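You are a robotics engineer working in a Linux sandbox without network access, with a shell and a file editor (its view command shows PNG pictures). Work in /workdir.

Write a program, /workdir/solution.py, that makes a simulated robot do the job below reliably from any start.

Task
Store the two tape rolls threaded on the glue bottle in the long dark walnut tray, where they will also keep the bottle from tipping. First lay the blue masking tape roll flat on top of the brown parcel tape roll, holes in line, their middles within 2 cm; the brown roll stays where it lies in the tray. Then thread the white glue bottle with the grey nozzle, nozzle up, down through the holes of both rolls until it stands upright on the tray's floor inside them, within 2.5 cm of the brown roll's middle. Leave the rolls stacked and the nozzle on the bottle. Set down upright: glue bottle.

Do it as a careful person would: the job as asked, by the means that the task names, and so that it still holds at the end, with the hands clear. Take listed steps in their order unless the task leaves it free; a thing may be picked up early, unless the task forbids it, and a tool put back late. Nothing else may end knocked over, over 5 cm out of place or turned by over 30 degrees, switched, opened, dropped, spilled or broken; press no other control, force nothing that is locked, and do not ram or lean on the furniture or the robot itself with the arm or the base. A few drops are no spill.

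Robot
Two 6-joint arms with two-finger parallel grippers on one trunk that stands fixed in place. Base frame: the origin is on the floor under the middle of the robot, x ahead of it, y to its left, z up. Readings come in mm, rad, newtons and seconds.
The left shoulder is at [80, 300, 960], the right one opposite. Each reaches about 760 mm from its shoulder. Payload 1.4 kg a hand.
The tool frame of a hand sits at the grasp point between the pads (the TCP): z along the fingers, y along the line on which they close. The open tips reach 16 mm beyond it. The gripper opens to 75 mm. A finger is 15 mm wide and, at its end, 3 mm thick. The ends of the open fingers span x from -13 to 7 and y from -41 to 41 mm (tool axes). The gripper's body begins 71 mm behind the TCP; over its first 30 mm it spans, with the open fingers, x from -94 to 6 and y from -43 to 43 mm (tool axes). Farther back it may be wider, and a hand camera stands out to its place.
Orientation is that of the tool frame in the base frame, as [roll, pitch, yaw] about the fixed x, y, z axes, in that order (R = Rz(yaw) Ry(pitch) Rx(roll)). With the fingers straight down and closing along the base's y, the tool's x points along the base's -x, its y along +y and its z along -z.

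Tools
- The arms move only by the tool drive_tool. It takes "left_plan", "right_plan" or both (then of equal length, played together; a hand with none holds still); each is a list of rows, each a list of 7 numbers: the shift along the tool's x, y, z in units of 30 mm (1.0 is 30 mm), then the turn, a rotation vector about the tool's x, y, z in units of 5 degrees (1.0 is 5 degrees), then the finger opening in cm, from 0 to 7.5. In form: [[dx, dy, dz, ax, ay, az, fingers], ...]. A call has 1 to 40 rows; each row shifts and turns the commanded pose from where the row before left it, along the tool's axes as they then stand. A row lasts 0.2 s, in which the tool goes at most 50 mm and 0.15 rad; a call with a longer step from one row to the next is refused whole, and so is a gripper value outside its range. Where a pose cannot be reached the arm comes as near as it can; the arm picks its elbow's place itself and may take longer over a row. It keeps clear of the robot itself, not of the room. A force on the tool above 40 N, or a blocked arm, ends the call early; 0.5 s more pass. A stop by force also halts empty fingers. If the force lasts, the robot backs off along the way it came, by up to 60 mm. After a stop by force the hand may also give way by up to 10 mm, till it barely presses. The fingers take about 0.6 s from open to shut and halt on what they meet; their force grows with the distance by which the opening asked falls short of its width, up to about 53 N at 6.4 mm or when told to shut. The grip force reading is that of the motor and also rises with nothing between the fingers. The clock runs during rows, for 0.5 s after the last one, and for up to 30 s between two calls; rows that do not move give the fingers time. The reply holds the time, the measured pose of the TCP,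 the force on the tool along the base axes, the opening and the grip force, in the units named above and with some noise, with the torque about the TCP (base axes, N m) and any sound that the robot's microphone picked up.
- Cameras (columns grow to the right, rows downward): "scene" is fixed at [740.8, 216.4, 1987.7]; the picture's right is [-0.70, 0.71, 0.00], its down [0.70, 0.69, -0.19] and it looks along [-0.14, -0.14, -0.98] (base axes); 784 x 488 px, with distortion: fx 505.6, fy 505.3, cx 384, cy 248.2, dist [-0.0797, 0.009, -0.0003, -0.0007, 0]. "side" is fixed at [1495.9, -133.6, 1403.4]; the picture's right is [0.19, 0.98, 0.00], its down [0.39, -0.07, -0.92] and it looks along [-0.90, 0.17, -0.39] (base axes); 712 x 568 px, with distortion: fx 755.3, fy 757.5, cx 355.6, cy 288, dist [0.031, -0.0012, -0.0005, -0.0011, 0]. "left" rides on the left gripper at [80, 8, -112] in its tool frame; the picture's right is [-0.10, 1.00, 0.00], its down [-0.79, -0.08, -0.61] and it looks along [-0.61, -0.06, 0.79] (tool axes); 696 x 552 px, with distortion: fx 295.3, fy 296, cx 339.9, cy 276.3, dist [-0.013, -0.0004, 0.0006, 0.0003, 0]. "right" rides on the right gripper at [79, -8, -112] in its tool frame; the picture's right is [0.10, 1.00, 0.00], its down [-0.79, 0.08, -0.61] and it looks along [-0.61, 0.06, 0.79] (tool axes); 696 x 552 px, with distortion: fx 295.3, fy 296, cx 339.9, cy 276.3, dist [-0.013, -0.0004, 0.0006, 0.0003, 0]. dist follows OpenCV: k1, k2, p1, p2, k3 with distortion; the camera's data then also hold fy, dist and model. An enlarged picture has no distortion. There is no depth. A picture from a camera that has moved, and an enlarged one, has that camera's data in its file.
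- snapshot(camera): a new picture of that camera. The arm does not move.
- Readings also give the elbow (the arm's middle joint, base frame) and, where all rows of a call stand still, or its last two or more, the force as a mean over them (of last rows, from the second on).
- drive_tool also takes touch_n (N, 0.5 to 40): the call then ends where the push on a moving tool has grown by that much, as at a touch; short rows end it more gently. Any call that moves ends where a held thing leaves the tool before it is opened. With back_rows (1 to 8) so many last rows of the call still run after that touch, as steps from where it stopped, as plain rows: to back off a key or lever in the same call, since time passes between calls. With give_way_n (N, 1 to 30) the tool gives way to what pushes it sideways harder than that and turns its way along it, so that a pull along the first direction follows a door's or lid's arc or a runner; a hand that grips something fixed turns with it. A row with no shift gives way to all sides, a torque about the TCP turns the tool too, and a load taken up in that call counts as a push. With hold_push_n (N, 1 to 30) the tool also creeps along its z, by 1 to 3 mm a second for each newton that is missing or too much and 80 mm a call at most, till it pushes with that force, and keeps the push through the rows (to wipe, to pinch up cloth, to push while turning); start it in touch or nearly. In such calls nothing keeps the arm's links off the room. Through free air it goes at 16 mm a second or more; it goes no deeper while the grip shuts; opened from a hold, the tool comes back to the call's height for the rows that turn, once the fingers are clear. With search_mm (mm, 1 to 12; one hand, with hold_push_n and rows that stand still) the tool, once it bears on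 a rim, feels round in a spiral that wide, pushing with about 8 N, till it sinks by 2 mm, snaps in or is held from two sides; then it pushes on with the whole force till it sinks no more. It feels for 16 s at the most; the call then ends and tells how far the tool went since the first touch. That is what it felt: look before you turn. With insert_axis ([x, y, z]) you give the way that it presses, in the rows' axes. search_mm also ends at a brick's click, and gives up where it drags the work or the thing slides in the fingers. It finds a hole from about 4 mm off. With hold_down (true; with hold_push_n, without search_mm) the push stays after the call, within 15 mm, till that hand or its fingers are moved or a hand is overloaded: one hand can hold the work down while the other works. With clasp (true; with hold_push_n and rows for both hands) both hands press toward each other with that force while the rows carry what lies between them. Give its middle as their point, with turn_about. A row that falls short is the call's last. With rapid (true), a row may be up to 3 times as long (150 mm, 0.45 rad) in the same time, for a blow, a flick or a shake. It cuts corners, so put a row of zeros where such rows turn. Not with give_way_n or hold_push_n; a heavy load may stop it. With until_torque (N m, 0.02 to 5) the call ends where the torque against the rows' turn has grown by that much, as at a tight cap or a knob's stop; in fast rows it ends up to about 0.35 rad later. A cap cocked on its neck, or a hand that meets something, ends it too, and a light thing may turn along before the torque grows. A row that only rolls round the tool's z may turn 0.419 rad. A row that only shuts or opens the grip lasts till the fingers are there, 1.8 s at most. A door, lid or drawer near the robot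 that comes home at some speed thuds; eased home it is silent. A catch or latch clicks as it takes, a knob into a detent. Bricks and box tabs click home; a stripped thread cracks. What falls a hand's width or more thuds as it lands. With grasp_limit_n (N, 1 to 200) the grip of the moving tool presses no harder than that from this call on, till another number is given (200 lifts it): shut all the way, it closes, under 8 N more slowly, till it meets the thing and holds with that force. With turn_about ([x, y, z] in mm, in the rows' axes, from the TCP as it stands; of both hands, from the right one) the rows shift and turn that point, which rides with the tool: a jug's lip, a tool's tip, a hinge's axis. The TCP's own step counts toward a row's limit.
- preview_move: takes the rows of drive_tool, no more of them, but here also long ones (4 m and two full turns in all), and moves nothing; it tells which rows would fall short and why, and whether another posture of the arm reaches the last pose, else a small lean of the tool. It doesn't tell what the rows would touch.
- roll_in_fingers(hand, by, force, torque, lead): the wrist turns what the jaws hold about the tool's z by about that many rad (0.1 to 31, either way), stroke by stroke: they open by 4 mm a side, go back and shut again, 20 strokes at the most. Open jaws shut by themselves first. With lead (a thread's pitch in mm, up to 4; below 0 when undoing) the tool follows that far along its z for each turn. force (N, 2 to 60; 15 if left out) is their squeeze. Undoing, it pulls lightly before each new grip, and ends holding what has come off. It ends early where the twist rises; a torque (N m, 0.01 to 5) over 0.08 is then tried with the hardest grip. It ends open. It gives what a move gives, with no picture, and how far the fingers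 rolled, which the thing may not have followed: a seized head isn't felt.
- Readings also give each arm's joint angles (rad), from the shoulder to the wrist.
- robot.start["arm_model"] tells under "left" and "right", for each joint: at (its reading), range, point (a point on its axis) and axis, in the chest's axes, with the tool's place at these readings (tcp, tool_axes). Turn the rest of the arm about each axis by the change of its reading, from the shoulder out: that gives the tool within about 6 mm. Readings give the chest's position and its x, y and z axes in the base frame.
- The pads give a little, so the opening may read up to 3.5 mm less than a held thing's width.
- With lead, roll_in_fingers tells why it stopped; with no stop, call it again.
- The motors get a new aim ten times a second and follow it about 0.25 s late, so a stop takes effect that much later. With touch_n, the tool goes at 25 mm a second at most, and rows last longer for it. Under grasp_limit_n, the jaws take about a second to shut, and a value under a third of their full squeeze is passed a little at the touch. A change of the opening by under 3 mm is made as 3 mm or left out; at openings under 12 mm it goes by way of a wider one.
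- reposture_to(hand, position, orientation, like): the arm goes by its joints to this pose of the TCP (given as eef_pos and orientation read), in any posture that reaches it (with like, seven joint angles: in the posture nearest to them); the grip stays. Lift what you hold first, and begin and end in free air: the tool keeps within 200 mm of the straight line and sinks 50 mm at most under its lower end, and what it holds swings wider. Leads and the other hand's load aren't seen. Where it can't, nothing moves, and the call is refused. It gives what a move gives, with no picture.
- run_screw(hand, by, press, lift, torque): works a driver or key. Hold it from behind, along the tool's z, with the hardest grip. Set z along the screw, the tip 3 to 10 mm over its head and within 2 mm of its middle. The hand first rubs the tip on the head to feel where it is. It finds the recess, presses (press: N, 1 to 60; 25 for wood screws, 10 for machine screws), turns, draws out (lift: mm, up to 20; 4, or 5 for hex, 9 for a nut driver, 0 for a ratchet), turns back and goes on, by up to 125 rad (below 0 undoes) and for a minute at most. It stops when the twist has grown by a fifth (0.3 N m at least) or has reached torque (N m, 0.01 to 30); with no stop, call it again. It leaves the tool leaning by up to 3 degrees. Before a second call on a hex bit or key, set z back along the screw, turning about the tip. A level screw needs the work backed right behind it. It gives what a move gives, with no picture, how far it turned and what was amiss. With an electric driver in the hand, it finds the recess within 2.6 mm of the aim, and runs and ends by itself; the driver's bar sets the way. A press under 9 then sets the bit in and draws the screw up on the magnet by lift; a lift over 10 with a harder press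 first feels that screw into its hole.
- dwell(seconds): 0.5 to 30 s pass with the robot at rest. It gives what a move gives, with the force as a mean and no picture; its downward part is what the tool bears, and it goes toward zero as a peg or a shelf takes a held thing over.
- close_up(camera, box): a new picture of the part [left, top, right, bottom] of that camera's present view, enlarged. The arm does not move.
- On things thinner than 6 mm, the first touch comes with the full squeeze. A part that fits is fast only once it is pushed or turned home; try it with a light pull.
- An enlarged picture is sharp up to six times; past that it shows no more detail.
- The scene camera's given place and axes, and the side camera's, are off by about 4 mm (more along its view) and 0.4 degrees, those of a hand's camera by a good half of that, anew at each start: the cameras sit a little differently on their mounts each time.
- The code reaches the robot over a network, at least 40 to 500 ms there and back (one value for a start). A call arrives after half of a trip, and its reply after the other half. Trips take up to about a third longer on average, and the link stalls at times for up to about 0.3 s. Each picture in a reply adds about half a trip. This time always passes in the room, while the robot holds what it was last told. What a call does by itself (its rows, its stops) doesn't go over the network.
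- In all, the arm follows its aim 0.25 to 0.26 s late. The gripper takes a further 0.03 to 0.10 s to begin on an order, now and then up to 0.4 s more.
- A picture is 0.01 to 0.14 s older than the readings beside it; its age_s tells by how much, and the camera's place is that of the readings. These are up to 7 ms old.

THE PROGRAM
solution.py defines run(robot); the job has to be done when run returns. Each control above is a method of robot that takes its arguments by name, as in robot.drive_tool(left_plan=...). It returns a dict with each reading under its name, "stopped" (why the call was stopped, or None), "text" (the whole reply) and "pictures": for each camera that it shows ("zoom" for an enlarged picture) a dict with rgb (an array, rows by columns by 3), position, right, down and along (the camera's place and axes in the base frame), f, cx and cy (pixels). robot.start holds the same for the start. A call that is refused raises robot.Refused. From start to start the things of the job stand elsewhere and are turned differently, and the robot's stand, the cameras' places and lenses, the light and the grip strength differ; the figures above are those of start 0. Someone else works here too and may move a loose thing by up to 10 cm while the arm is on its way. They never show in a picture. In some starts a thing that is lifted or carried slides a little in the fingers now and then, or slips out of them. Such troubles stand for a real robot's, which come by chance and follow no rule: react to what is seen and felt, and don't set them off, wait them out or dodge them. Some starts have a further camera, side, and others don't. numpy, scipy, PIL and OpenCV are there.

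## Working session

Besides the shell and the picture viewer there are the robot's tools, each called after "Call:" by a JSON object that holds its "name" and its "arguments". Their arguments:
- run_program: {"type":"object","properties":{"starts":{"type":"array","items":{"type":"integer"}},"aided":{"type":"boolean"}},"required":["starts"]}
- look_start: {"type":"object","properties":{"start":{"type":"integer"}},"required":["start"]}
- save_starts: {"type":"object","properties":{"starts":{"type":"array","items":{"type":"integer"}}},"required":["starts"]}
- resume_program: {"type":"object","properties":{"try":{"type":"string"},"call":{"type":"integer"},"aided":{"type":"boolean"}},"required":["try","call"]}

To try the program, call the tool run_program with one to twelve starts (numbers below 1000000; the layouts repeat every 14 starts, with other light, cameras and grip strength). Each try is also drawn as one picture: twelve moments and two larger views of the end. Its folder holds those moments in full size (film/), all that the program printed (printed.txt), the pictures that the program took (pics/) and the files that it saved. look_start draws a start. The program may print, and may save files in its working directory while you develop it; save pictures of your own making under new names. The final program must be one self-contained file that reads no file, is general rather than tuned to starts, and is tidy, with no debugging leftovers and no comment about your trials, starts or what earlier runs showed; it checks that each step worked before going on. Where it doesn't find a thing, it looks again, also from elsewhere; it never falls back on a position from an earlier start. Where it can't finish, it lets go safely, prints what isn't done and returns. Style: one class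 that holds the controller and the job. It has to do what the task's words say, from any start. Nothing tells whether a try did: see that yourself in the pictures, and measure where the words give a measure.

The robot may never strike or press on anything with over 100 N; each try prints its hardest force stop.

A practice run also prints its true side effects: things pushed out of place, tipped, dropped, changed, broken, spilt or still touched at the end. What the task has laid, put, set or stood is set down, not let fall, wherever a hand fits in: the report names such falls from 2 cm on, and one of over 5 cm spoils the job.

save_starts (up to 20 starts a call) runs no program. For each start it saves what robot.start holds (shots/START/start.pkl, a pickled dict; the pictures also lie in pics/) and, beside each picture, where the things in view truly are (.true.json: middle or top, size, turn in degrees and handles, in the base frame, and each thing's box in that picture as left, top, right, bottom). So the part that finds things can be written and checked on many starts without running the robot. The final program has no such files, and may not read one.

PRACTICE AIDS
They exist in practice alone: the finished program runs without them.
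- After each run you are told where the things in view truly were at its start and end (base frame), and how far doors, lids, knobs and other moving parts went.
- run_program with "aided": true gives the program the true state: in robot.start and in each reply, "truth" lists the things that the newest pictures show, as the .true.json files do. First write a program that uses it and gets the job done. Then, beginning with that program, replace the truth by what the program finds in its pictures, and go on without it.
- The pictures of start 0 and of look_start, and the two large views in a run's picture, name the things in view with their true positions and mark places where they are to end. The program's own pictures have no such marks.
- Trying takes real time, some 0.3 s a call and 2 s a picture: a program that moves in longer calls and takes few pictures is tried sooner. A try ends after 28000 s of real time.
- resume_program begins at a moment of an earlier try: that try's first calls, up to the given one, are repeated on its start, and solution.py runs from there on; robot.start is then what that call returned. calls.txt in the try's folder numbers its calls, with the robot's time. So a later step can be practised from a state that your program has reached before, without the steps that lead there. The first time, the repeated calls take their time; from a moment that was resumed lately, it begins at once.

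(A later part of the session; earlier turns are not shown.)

```bash
cd /workdir && sed -n 1,330p body.py
```

```text
# ---------------------------------------------------------------- the job

class TapeStorer:
    """Controller and job. A step that goes wrong raises RuntimeError; the hand backs out and the job looks again."""

    def __init__(self, robot):
        self.robot, self.reply = robot, dict(robot.start)
        self.troubles = (RuntimeError, ValueError, robot.Refused)
        self.model = {hand: arm_model(robot.start, hand) for hand in HANDS}
        self.lens = {hand: np.linalg.inv(self.reading(hand)) @ camera_pose(robot.start["pictures"][hand])
                     for hand in HANDS}
        self.aim = {hand: self.joints(hand) for hand in HANDS}      # commanded joint angles
        self.trim = {hand: np.zeros(6) for hand in HANDS}
        self.opening = {hand: 74.0 for hand in HANDS}
        self.adrift = set()                                         # hands whose last call was cut short
        # A hand's error is six joint offsets and a shift; its doubt also covers the twist of the thing it is after.
        self.error = {hand: np.zeros(9) for hand in HANDS}
        self.doubt = {hand: FULL_DOUBT.copy() for hand in HANDS}
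        self.learnt_at = dict(self.aim)
        self.where, self.seen_by, self.spots = {}, {}, {}           # by name: pose, camera, places on the bench
        self.tall_wall_votes = 0.0
        self.hand = self.shape = None                               # the hand at work and the thing it is after
        self.grasp = self.grip = None                               # the held thing's pose in the tool, and the gap
        self.trail = []                                             # the way back out of a tight place
        self.stacked = self.threaded = False
        self.fallen = None                                          # a thing that has to be set down anew

    # ---- readings

    def call(self, tool, **arguments):
        reply = getattr(self.robot, tool)(**arguments)
        self.reply.update(reply)
        return reply

    def reading(self, hand):
        rotation = Rotation.from_euler("xyz", self.reply[hand + "_orientation"]).as_matrix()
        return pose(self.reply[hand + "_eef_pos"], rotation)

    def joints(self, hand):
        return solve(self.model[hand], self.reading(hand), np.array(self.reply[hand + "_joint angles"])[JOINTS])[0]

    def gap(self, hand):
        return self.reply[hand + "_finger_gap"]

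    def tools_at(self, hand, q):
        return shifted(chain(self.model[hand], q + self.error[hand][:6])[0], self.error[hand][6:])

    def tool(self, hand):
        """Where a hand truly is, as far as known."""
        return self.tools_at(hand, self.joints(hand))

    def joints_for(self, hand, tools):
        """The readings at which a hand truly has these poses, and by how much they miss."""
        q, miss = solve(self.model[hand], shifted(tools, -self.error[hand][6:]), self.model[hand]["at"])
        return q - self.error[hand][:6], miss

    def place_of(self, shape):
        if shape is self.shape and self.grasp is not None:
            return self.tool(self.hand) @ self.grasp
        return self.where[shape["name"]]

    def things(self):
        return [(shape, self.place_of(shape)) for shape in (TRAY, BROWN, BLUE, BOTTLE) if shape["name"] in self.where]

    def level_under(self, shape, frame):
        """The height of what would bear a thing at a place."""
        if shape is BROWN:
            return FLOOR
        if shape is BLUE and apart(frame, self.place_of(BROWN)) < 50:
            return FLOOR + BROWN["height"]
        inside = np.abs(placed(np.linalg.inv(self.place_of(TRAY)), frame[:3, 3])[:2]) < (240, 92)
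        return FLOOR if inside.all() else BENCH

    def clearance(self, shape):
        """How high a thing's lowest point is above what would bear it."""
        frame = self.place_of(shape)
        return frame[2, 3] - shape["radius"] * np.linalg.norm(frame[:2, 2]) - self.level_under(shape, frame)

    def is_flat(self, shape):
        return lean_of(self.place_of(shape)) < 3 and abs(self.clearance(shape)) < 5

    # ---- moving

    def drive(self, hand, aims, pace):
        """Moves the command through joint angles, in rows of at most pace mm."""
        model, path = self.model[hand], [self.aim[hand]]
        for aim in aims:
            tools = chain(model, np.linspace(path[-1], aim, 9))[0]
            steps = np.linalg.norm(difference(tools[1:], tools[:-1]).reshape(8, 2, 3), axis=2) / [pace, 0.1]
            path += list(np.linspace(path[-1], aim, int(8 * steps.max()) + 2)[1:])
        for first in range(0, len(path) - 1, 40):
            part = np.array(path[first:first + 41])
            tools = chain(model, part)[0]
            steps = difference(np.linalg.inv(tools[:-1]) @ tools[1:], np.eye(4))
            rows = np.c_[steps[:, :3] / 30, np.degrees(steps[:, 3:]) / 5, np.full(len(steps), self.opening[hand] / 10)]
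            reply = self.call("drive_tool", **{hand + "_plan": rows.tolist()})
            self.aim[hand] = part[-1]
            if reply["stopped"] or "out of reach" in reply["text"]:
                self.aim[hand] = self.joints(hand)
                self.adrift.add(hand)
                raise RuntimeError(reply["stopped"] or f"the {hand} arm fell short")
            self.check_grip()

    def check_grip(self):
        if self.grasp is not None and abs(self.gap(self.hand) - self.grip) > 4.5:
            raise RuntimeError(f"the {self.shape['name']} has slipped")

    def aim_for(self, hand, goal, before, press):
        """The command that brings soft, sticky joints to a goal, with the load held up or pressed down."""
        jacobian = chain(self.model[hand], goal)[1]
        lift = -press * jacobian[2]
        if self.grasp is not None and not press:
            lever = self.tools_at(hand, goal)[:3, :3] @ placed(self.grasp, self.shape["centre"] * UP)
            lift = self.shape["weight"] * (jacobian[2] + np.cross(jacobian[3:].T, lever)[:, 2])
        aim = goal + lift / STIFFNESS + FRICTION * np.clip((goal - before) / 0.003, -1, 1) + self.trim[hand]
        return np.clip(aim, *self.model[hand]["limits"].T)

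    def move(self, hand, tools, pace=25.0, corrections=0, press=0.0):
        """Takes a hand through true poses, then corrects it at the last one. Returns how far it is from there."""
        goals, misses = self.joints_for(hand, np.array(tools))
        if misses.max() > 6:
            raise RuntimeError(f"the {hand} arm cannot reach there")
        for left in range(corrections, -1, -1):
            befores = [self.joints(hand), *goals[:-1]]
            self.drive(hand, [self.aim_for(hand, *pair, press) for pair in zip(goals, befores)], pace)
            goals = goals[-1:]
            off = difference(self.tool(hand), self.tools_at(hand, goals[0]))
            distance = np.linalg.norm(off[:3])
            if not left or distance < 1.6 and np.linalg.norm(off[3:]) < 0.012:
                break
            if distance > 18:
                raise RuntimeError(f"something is in the {hand} hand's way")
            self.trim[hand] += np.clip(0.35 * (goals[0] - self.joints(hand)), -0.008, 0.008)
        return off[:3]

    def fingers(self, hand, opening):
        self.opening[hand] = opening
        self.call("drive_tool", **{hand + "_plan": [[0, 0, 0, 0, 0, 0, opening / 10]] * 4})

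    def regain(self, hand):
        """After a call that was cut short, sets the command to a known pose again."""
        if hand in self.adrift:
            self.adrift.discard(hand)
            q = self.joints(hand)
            aim = self.aim_for(hand, q, q, 0.0)
            tool = chain(self.model[hand], aim)[0]
            self.call("reposture_to", hand=hand, position=tool[:3, 3].tolist(), like=self.reply[hand + "_joint angles"],
                      orientation=Rotation.from_matrix(tool[:3, :3]).as_euler("xyz").tolist())
            self.aim[hand] = aim

    # ---- choosing poses

    def crowding(self, hand, tools, opening, ignored=None, grasp=None):
        """A cost for each tool pose that is about 1 where the hand, or what it holds, touches something."""
        parts = hand_parts(opening, self.lens[hand])
        groups = [(skin(parts[:2]), 12, 12), (skin(parts[2:]), -8, 0)]      # points, leeway to the bench, to a roll
        if grasp is not None:
            heights = np.linspace(0, ignored["height"], 6)
            groups.append((placed(grasp, np.vstack([ring(ignored["radius"], z) for z in heights])), 0, 0))
        cost = 0.0
        for points, to_bench, to_roll in groups:
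            points = placed(tools, points)
            gaps = [points[..., 2].min(-1) - BENCH + to_bench, ELBOW_ROOM - np.abs(points[..., 1]).max(-1)]
            gaps += [distance_to(shape, frame, points).min(-1) + to_roll * shape["name"].endswith("roll")
                     for shape, frame in self.things() if shape is not ignored]
            cost += np.exp(-np.maximum(gaps, -20) / 7).sum(0)
        return cost

    def strain(self, hand, q):
        """A cost for each set of readings that is about 1 at full stretch or at a joint's limit."""
        model = self.model[hand]
        places = chain(model, q)[2]
        slack = model["reach"] - np.linalg.norm(places[:, 3] - places[:, 1], axis=1)
        margin = np.delete(np.minimum(q - model["limits"][:, 0], model["limits"][:, 1] - q), 2, axis=1).min(1)
        return np.exp(-slack / 6) + np.exp(-np.maximum(margin, -0.1) / 0.05)

    def cost(self, hand, tools, opening, ignored):
        model, cost = self.model[hand], np.full(len(tools), 99.0)
        wrists = placed(tools, np.array([[-44.0, 0, -200]]))[:, 0]
        near = np.flatnonzero((np.linalg.norm(wrists - model["points"][1], axis=1) < model["reach"] + 100)
                              & (wrists[:, 2] > BENCH + 60))
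        if len(near):
            q, miss = self.joints_for(hand, tools[near])
            near, q = near[miss < 1], q[miss < 1]
        if len(near):
            cost[near] = self.strain(hand, q) + self.crowding(hand, tools[near], opening, ignored)
        return cost

    def askew(self, hand, frame, headings):
        """A cost for each heading: a hand comes in from its own side by preference, where least is unknown."""
        way = frame[:2, 3] - self.model[hand]["points"][1, :2]
        return 0.2 * (((headings - np.degrees(np.arctan2(way[1], way[0])) + 180) % 360 - 180) / 60) ** 2

    def eased(self, hand, tool, backs, leans, ignored):
        """The pose itself or, where the arm has it easier so, one drawn back or tipped by some of these amounts."""
        options = grid(backs, leans)
        back = unit((self.model[hand]["points"][1] - tool[:3, 3]) * [1, 1, 0])
        tools = nudged(tool, np.c_[options[:, :1] * back, -np.radians(options[:, 1:]) * tool[:3, 1]])
        costs = self.cost(hand, tools, self.width(hand), ignored) + np.abs(options) @ [0.004, 0.015]
        return tools[costs.argmin()]

    def width(self, hand):
        return self.opening[hand] or self.gap(hand)

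    def travel(self, hand, routes, corrections=0):
        """Takes the clearest of some routes, the earlier ones by preference."""
        ignored, plans = None if self.grasp is None else self.shape, []
        for index, route in enumerate(routes):
            goals, misses = self.joints_for(hand, np.array(route))
            stations = [self.joints(hand), *goals]
            tools = self.tools_at(hand, np.vstack([np.linspace(a, b, 16) for a, b in zip(stations, stations[1:])]))
            crowding = self.crowding(hand, tools, self.width(hand), ignored, self.grasp)
            steps = np.linalg.norm(np.diff(tools[:, :3, 3], axis=0), axis=1)
            if misses.max() < 3 and crowding.max() < crowding[0] + AWKWARD:
                plans.append((crowding.max() + crowding[1:] @ steps / 60 + 0.05 * index, index))
        if not plans:
            raise RuntimeError(f"the {hand} hand has no clear way")
        if self.grasp is not None:
            self.call("dwell", seconds=0.5)                         # a fresh reading of the grip
            self.check_grip()
        self.move(hand, routes[min(plans)[1]], corrections=corrections)

    def go(self, hand, goal):
        """Takes an empty hand to a pose, over what is in between."""
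        start = self.tool(hand)
        middle = nudged(start, difference(goal, start) / 2)
        routes = [[self.eased(hand, shifted(tool, max(0, height - tool[2, 3]) * UP), (0, 40), (0, 15, 30), None)
                   for tool in (start, middle)] + [goal] for height in BENCH + np.array([120, 160, 210])]
        self.travel(hand, routes)

    def park(self, hand, inward=0.0):
        shoulder = self.model[hand]["points"][1]
        side = np.sign(shoulder[1])
        self.trim[hand] = np.zeros(6)
        self.go(hand, pose([shoulder[0] + 260 - inward / 2, shoulder[1] - side * inward, BENCH + 90],
                           pointing(-side * inward / 5, 15)))

    # ---- looking

    def view(self, camera, around=None):
        """A new picture; that of a fixed camera is enlarged about a point if one is given."""
        if around is None or camera in HANDS:
            pic = self.call("snapshot", camera=camera)["pictures"][camera]
        else:
            whole = self.robot.start["pictures"][camera]
            size = np.array(whole["rgb"].shape[1::-1])
            half = size * min(0.5, 150 * whole["f"] / np.linalg.norm(around - whole["position"]) / size[1])
            middle = np.clip(project(dict(whole, pose=camera_pose(whole)), around), half, size - half)
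            pic = self.call("close_up", camera=camera, box=[*(middle - half).tolist(), *(middle + half).tolist()])
            pic = pic["pictures"]["zoom"]
        parts, cube = [], grid(*[(-30, 30)] * 3)
        for hand in HANDS:
            own = hand_parts(self.gap(hand), self.lens[hand])
            parts += [placed(self.tool(hand), corners) for corners in (own[:5] if hand == camera else own)]
            places = chain(self.model[hand], self.joints(hand))[2]
            parts.append(np.vstack([cube + places[2], cube + places[3]]))
        correction = self.tool(camera) @ np.linalg.inv(self.reading(camera)) if camera in HANDS else np.eye(4)
        return prepared(pic, correction, parts, self.things())

    def learn(self, pic, shape, noise=None, slacks=(0,)):
        """Updates the working hand's error from where a thing shows; either it or the camera rides on the hand.

        Without a noise of its own, the thing is the one that the hand is after, and its pose is updated too.
        Each slack is a try with that much of the first doubt back. Returns whether the thing was made out.
        """
        hand, frame = self.hand, self.place_of(shape)
        q, sign = self.joints(hand), 1 if shape is self.shape and self.grasp is not None else -1
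        drift = (0.08 * JOINT_DOUBT) ** 2 + (0.7 * JOINT_DOUBT * (q - self.learnt_at[hand])) ** 2
        effect = np.c_[chain(self.model[hand], q + self.error[hand][:6])[1], np.eye(6, 3)]
        effect[:3] += np.cross(effect[3:].T, frame[:3, 3] - self.tool(hand)[:3, 3]).T
        effect = np.c_[sign * effect, np.eye(6) * (noise is None)]
        for slack in slacks:
            doubt = self.doubt[hand] + np.diag(np.r_[drift, np.full(3, 0.5), np.zeros(6)]) + slack * FULL_DOUBT
            spread = effect @ doubt @ effect.T + (0 if noise is None else noise)
            score, twist, information = locate(pic, shape, frame, spread)
            if score >= shape["sure"] + 0.1 * slack:
                gain = doubt @ effect.T @ np.linalg.inv(spread)
                self.error[hand], self.learnt_at[hand] = self.error[hand] + (gain @ twist)[:9], q
                self.doubt[hand] = doubt - gain @ (spread - np.linalg.inv(np.linalg.inv(spread) + information)) @ gain.T
                if noise is None:
                    self.where[shape["name"]] = nudged(frame, (gain @ twist)[9:])
                return True
        return False

    def examine(self, shape, frame, camera, shift):
        """Looks closely for a thing at rest near a pose. Returns score, pose and camera."""
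        pic = self.view(camera, middle_of(shape, frame))
        guesses = restings(shape, frame, pic["pose"][:3, 3], self.level_under(shape, frame), shift)
        return *best_fit(pic, shape, guesses), camera

    def has_moved(self, shape):
        """Whether the overhead camera has a view of a thing's place, and the thing is not there."""
        frame = self.place_of(shape)
        pic = self.view("scene", middle_of(shape, frame))
        if self.seen_by[shape["name"]] != "scene" or visible_outline(pic, shape, frame, 6.0) is None:
            return False
        score, found = best_fit(pic, shape, [(frame, spread_of(3), 0.0)])
        return score < shape["sure"] - 0.1 or apart(found, frame) > 6

    def viewpoints(self):
        """Cameras to search with, one after the other, with the hands moved out of the way or into place."""
        yield "scene"
        for inward in (130.0, 0.0):
            for hand in HANDS:
                self.park(hand, inward)
            yield "scene"
        if "side" in self.robot.start["pictures"]:
            yield "side"
        for hand in HANDS:
            shoulder = self.model[hand]["points"][1]
            self.go(hand, pose([shoulder[0] + 370, shoulder[1] * 0.85, BENCH + 200], pointing(0, 40)))
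            yield hand
            self.park(hand)

    def candidates(self, shape, camera):
        """The few places on the whole bench that look most like a thing."""
        steps, level, frames = np.arange(-50, 50, 2.5), FLOOR if shape is BROWN else BENCH, []
        cells = pose(grid(range(450, 901, 100), range(-550, 551, 100), [level]))
        for _, frame in sweep(self.view(camera), shape, cells, grid(steps, steps, [0])):
            if all(apart(frame, other) > 45 for other in frames):
                frames.append(frame)
        return frames[:5]

    def find(self, shape):
        """Looks for a thing where it was last and, if it is not plainly there, all over the bench."""
        name, plainly = shape["name"], shape["sure"] + 0.2
        last = self.where.pop(name, None)
        fits = [] if last is None else [self.examine(shape, last, "scene", 5)]
        for camera in self.viewpoints():
```

```bash
cd /workdir && sed -n 330,800p body.py
```

```text
        for camera in self.viewpoints():
            for frame in () if fits and fits[0][0] > plainly else self.candidates(shape, camera):
                fits.append(self.examine(shape, frame, "scene", 3 if camera == "scene" else 12))
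                if camera != "scene" and fits[-1][0] < shape["sure"]:
                    fits.append(self.examine(shape, frame, camera, 3))
                if fits[-1][0] > plainly:
                    break
            score, frame, camera = max(fits, key=lambda fit: fit[0])
            if score >= shape["sure"]:
                self.where[name], self.seen_by[name] = frame, camera
                if self.is_flat(shape) and frame[2, 3] < FLOOR - 3:
                    self.spots.setdefault(name, []).append(pose([*frame[:2, 3], BENCH]))
                return
        raise LookupError(f"the {name} was not found")

    def find_tray(self):
        """Finds the tray round the brown roll."""
        self.where.pop("tray", None)
        foot, steps = self.place_of(BROWN)[:3, 3] - (FLOOR - BENCH) * UP, np.arange(-10, 10.1, 1)
        for camera in self.viewpoints():
            pic, fits = self.view(camera), []
            frame = sweep(pic, TRAY, pose(foot, turn(np.outer(np.radians(np.arange(0, 360, 3)), UP))),
                          grid(range(-174, 175, 6), range(-30, 31, 6), [0]))[0][1]
            for flip in (0, 180):
                yaws = np.outer(np.radians(flip + np.arange(-2, 2.1, 0.5)), np.eye(6)[5])
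                fits.append(sweep(pic, TRAY, nudged(frame, yaws), grid(steps, steps, [0]))[0])
            close = self.view("scene", foot)
            score, twist, _ = locate(close, TRAY, fits[0][1], spread_of(1.5 if camera == "scene" else 12, yaw=0.3))
            if score >= TRAY["sure"]:
                self.where["tray"], self.tall_wall_votes = nudged(fits[0][1], twist), fits[0][0] - fits[1][0]
                return self.vote_on_tall_wall(close)
        raise LookupError("the tray was not found")

    def vote_on_tall_wall(self, pic):
        """From above, the tray looks much the same either way round: every view of it has a say."""
        frames = [self.where["tray"], nudged(self.where["tray"], np.pi * np.eye(6)[5])]
        scores = [locate(pic, TRAY, frame, spread_of(2, 2, 0.3, 1))[0] for frame in frames]
        self.tall_wall_votes += scores[0] - scores[1] if min(scores) else 0.0
        if self.tall_wall_votes < 0:
            self.where["tray"], self.tall_wall_votes = frames[1], -self.tall_wall_votes

    def see_grasp(self):
        """Sees in the hand's camera how the thing sits in the fingers. Returns whether it was made out."""
        hand, shape, pic = self.hand, self.shape, self.view(self.hand)
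        score, frame = best_fit(pic, shape, slides(shape, self.tool(hand), self.place_of(shape)))
        self.grip = self.gap(hand)
        if score >= shape["held"]:
            self.grasp = np.linalg.inv(self.tool(hand)) @ frame
        return score >= shape["held"]

    def check_grasp(self):
        seen = self.see_grasp()
        if abs(self.grip - self.shape["width"]) > 5:
            raise RuntimeError(f"the {self.shape['name']} is not held as it should be")
        return seen

    # ---- planning

    def goal_of(self, shape):
        """Where a thing belongs."""
        brown = self.place_of(BROWN)
        if shape is BLUE:
            return shifted(brown, BROWN["height"] * UP)
        return pose([*(brown[:2, 3] + self.place_of(BLUE)[:2, 3]) / 2, FLOOR])

    def pick_costs(self, hand, shape, grasps, headings):
        """Costs of taking a thing up, by grasp and heading."""
        frame = self.place_of(shape)
        tools = np.concatenate([holding(grasp, frame, headings) for grasp in grasps])
        costs = self.cost(hand, tools, shape["opening"], shape)
        able = np.flatnonzero(costs < AWKWARD)
        for back, rise, _ in shape["approach"][:-2] if len(able) else ():
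            shifts = rise * UP - back * unit(tools[able, :3, 2] * [1, 1, 0])
            costs[able] += 0.5 * self.crowding(hand, shifted(tools[able], shifts), shape["opening"], shape)
        return costs.reshape(len(grasps), -1) + self.askew(hand, frame, headings)

    def place_costs(self, hand, shape, grasps, headings):
        """Costs of putting a thing in its place, by grasp and heading."""
        costs = 0.0
        for share, rise, lean in ((1.0, 0, 0), (0.5, shape["descent"][0][0], 8)):
            frame = shifted(self.goal_of(shape), rise * UP)
            tools = np.concatenate([holding(grasp, frame, headings, lean) for grasp in grasps])
            costs += share * self.cost(hand, tools, shape["release"], shape)
        return costs.reshape(len(grasps), -1)

    def plan_pick(self, shape, hands):
        """The hand, grasp and heading that best serve both for picking a thing up and for putting it in its place."""
        (grasps, insecurity), headings, plans = grasps_of(shape), np.arange(-120, 120, 4.0), []
        for hand in hands:
            picks = self.pick_costs(hand, shape, grasps, headings)
            able = np.flatnonzero(picks.min(1) < 0.75 * AWKWARD)
            if len(able):
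                places = np.minimum(self.place_costs(hand, shape, grasps[able], headings).min(1), 2 * AWKWARD)
                totals = picks[able].min(1) + insecurity[able] + places
                best = able[totals.argmin()]
                far = np.linalg.norm(self.place_of(shape)[:2, 3] - self.model[hand]["points"][1, :2])
                plans.append((totals.min() + 0.001 * far, hand, grasps[best], headings[picks[best].argmin()]))
        if not plans:
            raise RuntimeError(f"no hand can get at the {shape['name']}")
        return min(plans, key=lambda plan: plan[0])[1:]

    def stages(self, target):
        return self.shape["aside" if target[2, 3] < FLOOR else "descent"]

    def hoverings(self, target, headings, rise, limit):
        """Tool poses that hold the thing above a target, by heading and lean, and their costs."""
        headings, leans = grid(headings, np.linspace(-limit, limit, 9)).T
        rises = rise + self.shape["radius"] * np.abs(np.sin(np.radians(leans)))
        tools = shifted(holding(self.grasp, target, headings, leans), np.outer(rises, UP))
        return tools, self.cost(self.hand, tools, self.shape["release"], self.shape) + 0.5 * np.abs(leans) / limit

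    def over(self, target, heading, rise, limit):
        """The tool pose that holds the thing above a target, leaning no more than room and reach call for."""
        tools, costs = self.hoverings(target, [heading], rise, limit)
        return tools[costs.argmin()]

    def heading_for(self, target):
        """The best heading for setting the held thing down at a target, or None if there is no good one."""
        headings, stages = np.arange(-100, 100, 2.0), self.stages(target)
        first, last = (self.hoverings(target, headings, *stages[end])[1].reshape(-1, 9).min(1) for end in (0, -1))
        costs = 0.5 * first + last + (target[2, 3] < FLOOR) * self.askew(self.hand, target, headings)
        return headings[costs.argmin()] if costs.min() < AWKWARD else None

    # ---- steps

    def pick(self, shape):
        """Closes in on a thing by stages, with a look at each, takes it and lifts it."""
        name = shape["name"]
        hand, grasp, heading = self.plan_pick(shape, HANDS)
        self.hand, self.shape, self.opening[hand] = hand, shape, shape["opening"]

        def approach(back, rise, leans):
            tool = holding(grasp, self.place_of(shape), heading, offset=[-back, 0, rise])
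            return self.eased(hand, tool, [0], leans, shape)

        self.go(hand, approach(*shape["approach"][0]))
        if self.has_moved(shape):
            raise RuntimeError(f"the {name} is no longer where it was")
        shift = 1.2 if self.seen_by[name] == "scene" else 15
        self.doubt[hand][9:], self.doubt[hand][:, 9:] = 0, 0
        self.doubt[hand][9:, 9:] = spread_of(shift, 0.5, 0.2) if self.is_flat(shape) else spread_of(shift + 3, 12, 5)
        if not self.learn(self.view(hand), shape, slacks=(0, 1)):
            raise RuntimeError(f"the {hand} hand's camera does not see the {name} where it should be")
        self.vote_on_tall_wall(self.view(hand))
        _, grasp, heading = self.plan_pick(shape, [hand])
        for index, stage in enumerate(shape["approach"]):
            self.trail.append(self.tool(hand))
            off = self.move(hand, [approach(*stage)], pace=(25, 25, 10, 8)[index], corrections=(0, 2, 2, 1)[index])
            if not self.learn(self.view(hand), shape) and self.has_moved(shape):
                raise RuntimeError(f"the {name} is no longer where it was")
        if np.abs(off).max() > 7:
            raise RuntimeError(f"the {hand} hand did not get round the {name}")
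        tool = holding(grasp, self.place_of(shape), heading)
        if np.linalg.norm(difference(self.tool(hand), tool)[:3]) > 3:
            self.move(hand, [tool], pace=8)
        self.fingers(hand, 0)
        if abs(self.gap(hand) - shape["width"]) > 5:
            self.fingers(hand, shape["opening"])
            raise RuntimeError(f"the fingers did not close on the {name}")
        self.grasp, self.trail = np.linalg.inv(self.tool(hand)) @ self.place_of(shape), []
        self.check_grasp()
        self.move(hand, [self.eased(hand, shifted(self.tool(hand), 35 * UP), (0, 5), (0, 3, 6), shape)], pace=12)
        self.check_grasp()

    def carry(self, target, heading, short=0.0):
        """Brings the held thing above a target, or to some distance short of there."""
        hand, start, foot = self.hand, self.tool(self.hand), self.place_of(self.shape)[2, 3]
        rise, limit = self.stages(target)[0]
        target = shifted(target, -short * pointing(heading, 90)[:, 2])
        routes = [[self.over(target, heading, rise, limit)]]
        for extra in (0, 20, 45, 90):
            lifted = shifted(start, max(0, target[2, 3] + rise + extra - foot) * UP)
            routes.append([self.eased(hand, lifted, (0, 15, 35, 60), (0, 5, 10), self.shape),
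                           self.over(target, heading, rise + extra, limit), *routes[0]])
        self.travel(hand, routes, corrections=1)

    def line_up(self):
        """Above the rolls: looks at the held thing, and at them, once more."""
        shape, seen = self.shape, self.check_grasp()
        pic = self.view("scene", middle_of(shape, self.place_of(shape)))
        if not self.learn(pic, shape, spread_of(1, 4, 1.5), (0, 0.5)) and not seen:
            raise RuntimeError(f"the {shape['name']} is not seen in the hand")
        if shape is BLUE and not self.learn(self.view(self.hand), BROWN, spread_of(1.5, 1, 0.5), (0, 0.3)):
            raise RuntimeError("the brown roll is not seen where it was")

    def set_down(self, target, heading):
        """Lowers the held thing from above a target until it stands, and lets go."""
        hand, shape = self.hand, self.shape
        *stages, last = self.stages(target)
        for index, stage in enumerate(stages):
            tool = self.over(target, heading, *stage)
            off = self.move(hand, [tool], pace=10, corrections=(1, 3, 1, 1)[index])
            if index == 1 and self.see_grasp():
                tool = self.over(target, heading, *stage)
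                if np.linalg.norm(difference(tool, self.tool(hand))[:3]) > 2.5:
                    off = self.move(hand, [tool], pace=10, corrections=2)
            if off[2] > 9:
                raise RuntimeError(f"the {shape['name']} caught on something on its way down")
            self.trail.append(tool)
        self.move(hand, [self.over(target, heading, *last)], pace=5, press=0.8)
        if abs(self.clearance(shape)) > 15:
            raise RuntimeError(f"the {shape['name']} did not come to rest on its level")
        self.release()

    def release(self):
        hand, shape, frame = self.hand, self.shape, self.place_of(self.shape)
        self.where[shape["name"]], self.grasp = pose([*frame[:2, 3], self.level_under(shape, frame)]), None
        if self.gap(hand) > 3:
            self.move(hand, [self.tool(hand)])
        self.fingers(hand, shape["release"])

    def deliver(self):
        """Puts the held thing in its place."""
        shape, target = self.shape, self.goal_of(self.shape)

        def way_in():
            heading = self.heading_for(target)
            if heading is None:
                raise RuntimeError(f"the {shape['name']} needs another grasp to be put in its place")
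            return heading

        heading = way_in()
        if shape is BOTTLE and apart(target, self.place_of(shape)) > 65:
            self.carry(target, heading, 65)
            self.check_grasp()
        if self.has_moved(BROWN if shape is BLUE else BLUE):
            raise RuntimeError("the rolls are no longer where they were")
        self.carry(target, heading)
        self.line_up()
        self.set_down(target, way_in())

    def set_aside(self):
        """Sets the held thing down at a place on the bench where it has stood before."""
        shape = self.shape
        for spot in self.spots.get(shape["name"], ()):
            rim = placed(spot, ring(shape["radius"], 10))
            free = all(distance_to(other, frame, rim).min() > 5 for other, frame in self.things() if other is not shape)
            heading = self.heading_for(spot) if free else None
            if heading is not None:
                self.carry(spot, heading)
                return self.set_down(spot, heading)
        raise RuntimeError(f"there is no place to set the {shape['name']} aside")

    def retrace(self):
        trail, self.trail = self.trail[::-1], []
        if trail:
            self.move(self.hand, trail, pace=15)

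    def empty_hand(self, may_carry):
        """Parts with the held thing: aside if it hangs in the air, else on what is under it."""
        hand, shape, height = self.hand, self.shape, self.clearance(self.shape)
        self.see_grasp()
        if height > 45 and (self.grip < 3 or self.clearance(shape) < 15):
            self.fallen = shape
        if self.grip > 3 and self.clearance(shape) > 15 and may_carry:
            self.retrace()
            self.regain(hand)
            return self.set_aside()
        if self.grip > 3 and self.clearance(shape) > 4:
            self.move(hand, [shifted(self.tool(hand), -self.clearance(shape) * UP)], pace=5, press=0.8)
        self.release()

    def withdraw(self):
        """Empties the working hand and parks it. Returns whether that could be done."""
        for attempt in range(5):
            hand = self.hand
            if hand is None:
                break
            try:
                if self.grasp is not None:
                    self.empty_hand(attempt < 2)
                self.retrace()
                tool = self.tool(hand)
                if self.shape is BOTTLE and apart(tool, self.place_of(BOTTLE)) < 100 or hand in self.adrift:
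                    back = shifted(tool, 25 * UP - (90 if self.shape is BOTTLE else 20) * unit(tool[:3, 2] * [1, 1, 0]))
                    self.move(hand, [self.eased(hand, back, [0], (0, -10, 10), None)])
                self.regain(hand)
                self.park(hand)
                self.hand = self.shape = None
            except self.troubles as trouble:
                print(f"While backing out: {trouble}.")
        return self.hand is None

    def survey(self, tolerance):
        """Brings the places of the things up to date, and with them what is done."""
        if "tray" not in self.where or "brown roll" not in self.where:
            self.find(BROWN)
            self.find_tray()
        self.find(BLUE)
        self.find(BOTTLE)
        if apart(self.place_of(BLUE), self.place_of(BROWN)) > 25 and self.has_moved(BROWN):
            self.find(BROWN)
            self.find_tray()
        brown, blue, bottle = (self.place_of(shape) for shape in (BROWN, BLUE, BOTTLE))
        self.threaded = apart(bottle, brown) < 20 and lean_of(bottle) < 8 and self.clearance(BOTTLE) < 25
        self.stacked = apart(blue, brown) < (17 if self.threaded else tolerance) and lean_of(blue) < 8

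    def run(self):
        for rounds in range(ROUNDS + 1):
            try:
                self.survey(tolerance=min(7 + rounds, 14))
                fallen, self.fallen = self.fallen, None
                if self.stacked and self.threaded and not fallen or rounds == ROUNDS:
                    break
                self.pick(fallen or (BOTTLE if self.stacked or self.threaded else BLUE))
                if self.stacked or self.shape is BLUE:
                    self.deliver()
            except self.troubles as trouble:
                print(f"Backing out: {trouble}.")
            except LookupError as lack:
                print(f"Giving up: {lack}.")
                break
            if not self.withdraw():
                print(f"Giving up: the {self.hand} hand is not clear.")
                break
        print(f"{'Done' if self.stacked else 'Not done'}: laying the blue roll on the brown one.")
        print(f"{'Done' if self.stacked and self.threaded else 'Not done'}: standing the glue bottle inside both rolls.")


def run(robot):
    TapeStorer(robot).run()
```

```bash
cd /workdir && cat mk.py mkf.py inject.py devtail.py lg.sh; ls runs | tail -30
```

```text
import sys
s=open('/workdir/head.py').read().rstrip()+'\n\n'+open('/workdir/body.py').read()
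open('/workdir/sol.py','w').write(s)
if len(sys.argv)>1:
    if sys.argv[1]=='dev': s+='\n\n'+open('/workdir/devtail.py').read()
    open('/workdir/solution.py','w').write(s)
import json,sys,subprocess
lay=[[t['centre'][:2] for t in json.load(open(f'shots/{s}/pics/000_scene.true.json'))['things'] if t['name']=='masking tape'][0] for s in range(14)]
subprocess.run(['python3','mk.py','dev'])
F=sys.argv[1].replace('R,',"'blue roll',").replace('B,',"'glue bottle',").replace('N,',"'brown roll',")
open('solution.py','a').write('\n'+open('inject.py').read().replace('@LAY@',repr(lay)).replace('@FAULTS@',F))
# ---- fault injection, development only: FAULTS[layout] = (kind, shape, step, nth move in that step, fraction)
_LAY = @LAY@
FAULTS = @FAULTS@
_Dev0 = Dev
class Dev(_Dev0):
    def __init__(s, robot):
        super().__init__(robot); c = s.truth['masking tape']['centre'][:2]
        k = int(np.argmin(np.linalg.norm(np.array(_LAY) - c, axis=1))); s.fault = FAULTS.get(k); s.step = None; s.count = 0
        print('Fault', s.fault)
    def carry(s, *a): s.step = 'carry'; r = super().carry(*a); s.step = None; return r
    def set_down(s, *a): s.step = 'set_down'; r = super().set_down(*a); s.step = None; return r
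    def view(s, camera, around=None):
        p = super().view(camera, around); f = s.fault
        if f and f[0] == 'blind' and camera in f[2]:
            T = s.truth[_NAMES[f[1]]]; c = np.array(T['centre'])
            if np.linalg.norm(c[:2] - s.truth['parcel tape roll']['centre'][:2]) > 90 or f[1] == 'brown roll':
                uv = project(p, c); r = int(95 * p['f'] / np.linalg.norm(c - p['pose'][:3, 3]))
                for k in ('edges', 'tones', 'sharp', 'soft', 'hazy'): cv2.circle(p[k], (int(uv[0]), int(uv[1])), r, (0, 0, 0), -1)
        return p
    def move(s, hand, tools, *a, **k):
        f = s.fault
        if f and f[0] in ('drop', 'raise') and s.grasp is not None and s.shape['name'] == f[1] and s.step == f[2]:
            s.count += 1
            if s.count == f[3]:
                s.fault = None
                q = [s.joints(hand), *s.joints_for(hand, np.array(tools))[0]]; P = s.tools_at(hand, np.array(q))[:, :3, 3]
                L = np.r_[0, np.cumsum(np.linalg.norm(np.diff(P, axis=0), axis=1) + 1e-6)]; x = f[4] * L[-1] * 0.999; i = np.searchsorted(L, x) - 1
                super().move(hand, [*tools[:i], s.tools_at(hand, q[i] + (q[i + 1] - q[i]) * (x - L[i]) / (L[i + 1] - L[i]))], *a[:1])
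                print('Injected at', s.place_of(s.shape)[:3, 3].round())
                if f[0] == 'raise': raise RuntimeError('injected')
                s.call('drive_tool', **{hand + '_plan': [[0] * 6 + [(s.gap(hand) + 8) / 10]] * 2 + [[0] * 7] * 4})
                s.check_grip()
        return super().move(hand, tools, *a, **k)
# ---- development only
import io, contextlib, pickle, traceback, time as _time
np.set_printoptions(precision=1, suppress=True, linewidth=220)
_NAMES = {"blue roll": "masking tape", "brown roll": "parcel tape roll", "glue bottle": "glue bottle", "tray": "walnut tray"}
_J = {}
_locate0 = locate
def locate(pic, shape, guess, spread):
    score, twist, info = _locate0(pic, shape, guess, spread)
    j = _J['j']; frame = nudged(guess, twist); n = len(_J['fits'])
    T = j.truth.get(_NAMES[shape['name']]); err = ''
    if T and shape is not TRAY:
        c = placed(frame, {"blue roll": 12.5, "brown roll": 24, "glue bottle": 74}[shape['name']] * UP)
        err = f"vs truth {c - np.array(T['centre'])} tilt {lean_of(frame):.1f}/{T['tilt']}"
    print(f"    fit{n:03d} {pic['cam']:6s} {shape['name']:11s} score {score:.2f} tw {twist[:3]} {np.degrees(twist[3:])} at {frame[:3,3]} {err}")
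    im = np.ascontiguousarray(pic['rgb'][..., ::-1]).astype(np.uint8)
    for f, col in ((guess, (0, 0, 255)), (frame, (0, 255, 0))):
        L = visible_outline(pic, shape, f, 4.0)
        if L is not None:
            for u, v in project(pic, placed(f, L[0])): cv2.circle(im, (int(u * 16), int(v * 16)), 10, col, -1, cv2.LINE_AA, 4)
    cv2.putText(im, f"{n} {shape['name']} {score:.2f}", (5, im.shape[0] - 8), 0, 0.6, (0, 255, 255), 2)
    _J['ims'].append(cv2.imencode('.jpg', im, [1, 88])[1])
    _J['fits'].append(dict(pic=pic['n'], shape=shape['name'], guess=guess, spread=spread, score=score, twist=twist))
    return score, twist, info
class Dev(TapeStorer):
    def __init__(s, robot):
        s.truth = {}; s.ncall = 0; s.upd(robot.start); super().__init__(robot)
    def upd(s, r):
        for t in r.get('truth') or []: s.truth[t['name']] = t
    def call(s, tool, **a):
        r = super().call(tool, **a); s.upd(r); s.ncall += 1
        if r['stopped'] or 'reach' in r['text']: print('  !!', s.ncall, tool, r['stopped'], [l for l in r['text'].split('\n') if 'reach' in l])
        snd = [l for l in r['text'].split('\n') if 'sound' in l or 'heard' in l or 'thud' in l]
        if snd: print('  !! sound', snd)
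        return r
    def view(s, camera, around=None):
        p = super().view(camera, around); p['cam'] = camera; p['n'] = len(_J['pics'])
        _J['pics'].append(dict(call=s.ncall, things=[(sh['name'], f) for sh, f in p['things']], truth=dict(s.truth),
                               png=cv2.imencode('.png', p['rgb'])[1], **{k: v for k, v in p.items() if k not in ('edges', 'tones', 'sharp', 'soft', 'hazy', 'things', 'rgb')}))
        return p
    def move(s, hand, tools, *a, **k):
        n = s.ncall
        try: off = super().move(hand, tools, *a, **k)
        except RuntimeError: print('  move failed', hand, tools[-1][:3, 3], 'at', s.tool(hand)[:3, 3]); raise
        t = tools[-1]
        if len(tools) > 1: print('   via', [x[:3, 3].round().tolist() for x in tools[:-1]])
        print(f"  c{s.ncall} t{s.reply['t']:.0f} move {hand} {t[:3,3]} h{np.degrees(np.arctan2(-t[0,1],t[1,1])):.0f} tilt{np.degrees(np.arccos(-t[2,2])):.0f} calls {s.ncall-n} off {off} rot {np.degrees(difference(s.tool(hand),t)[3:])} F {np.array(s.reply[hand+'_wrist_force'])} gap {s.gap(hand)}")
        return off
    def learn(s, *a, **k):
        ok = super().learn(*a, **k); hand = s.hand
        d = difference(s.tool(hand), s.reading(hand))
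        print(f"    learn {ok} hand error {d[:3]} {np.degrees(d[3:])}")
        return ok
    def plan_pick(s, shape, hands):
        r = super().plan_pick(shape, hands); t = np.linalg.inv(r[1])
        print('  plan', r[0], 'tilt %.0f tcp %s' % (np.degrees(np.arccos(-t[2, 2])), t[:3, 3]), 'heading', r[2]); return r
    def fingers(s, hand, opening, *a, **k):
        super().fingers(hand, opening, *a, **k); print(f"  c{s.ncall} fingers {opening} -> {s.gap(hand)} force {s.reply[hand+'_finger_force']}")
    def see_grasp(s):
        ok = super().see_grasp(); t = np.linalg.inv(s.grasp); f = s.place_of(s.shape); T = s.truth.get(_NAMES[s.shape['name']])
        c = placed(f, {"blue roll": 12.5, "glue bottle": 74}[s.shape['name']] * UP)
        print(f"  grasp {ok} gap {s.grip} tilt {np.degrees(np.arccos(-t[2,2])):.0f} r {np.hypot(*t[:2,3]):.0f} h {t[2,3]:.0f} clear {s.clearance(s.shape):.0f}", f"vs truth {c - np.array(T['centre'])} lean {lean_of(f):.0f}/{T['tilt']}" if T else ''); return ok
    def heading_for(s, target):
        h = super().heading_for(target); print('  heading', h, target[:3, 3]); return h
def _wrap(name):
    f = getattr(TapeStorer, name, None)
    if f is None: return
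    def g(s, *a, **k):
        print(f"{name} c{s.ncall} t{s.reply['t']:.0f}", [x['name'] for x in a if isinstance(x, dict)]); return f(s, *a, **k)
    setattr(Dev, name, g)
for _n in ('survey', 'find', 'find_tray', 'pick', 'deliver', 'carry', 'line_up', 'set_down', 'release', 'withdraw', 'park', 'regain', 'set_aside', 'empty_hand', 'retrace', 'has_moved'): _wrap(_n)
def run(robot):
    buf = io.StringIO(); _J.update(fits=[], ims=[], pics=[]); t0 = _time.process_time()
    with contextlib.redirect_stdout(buf):
        try:
            j = _J['j'] = Dev(robot); j.run()
        except Exception: print('CRASH', traceback.format_exc())
    text = buf.getvalue(); open('out.txt', 'w').write(text)
    pickle.dump({k: _J[k] for k in ('fits', 'ims', 'pics')}, open('log.pkl', 'wb'))
    lines = text.split('\n')
    print('\n'.join(l[:90] for l in lines if l[:1].isupper() and not l.startswith('Done: lay')), f'cpu {_time.process_time()-t0:.0f}')
#!/bin/bash
# lg.sh run from to
sed -n "${2:-1},${3:-400}p" runs/$1/out.txt | sed -E 's/ +/ /g; s/\[ /[/g; s/ \]/]/g; s/-0\.([] ])/0\1/g; s/([0-9])\.([] ])/\1\2/g' | cut -c1-170
013_start6
013_start8
013_start9
014_start20
014_start21
014_start22
014_start23
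014_start24
014_start25
014_start26
014_start27
014_start28
014_start29
014_start30
014_start31
015_start0
015_start1
015_start2
015_start3
015_start4
015_start5
015_start6
015_start8
016_start0
016_start1
016_start2
016_start3
016_start5
016_start6
016_start8
```

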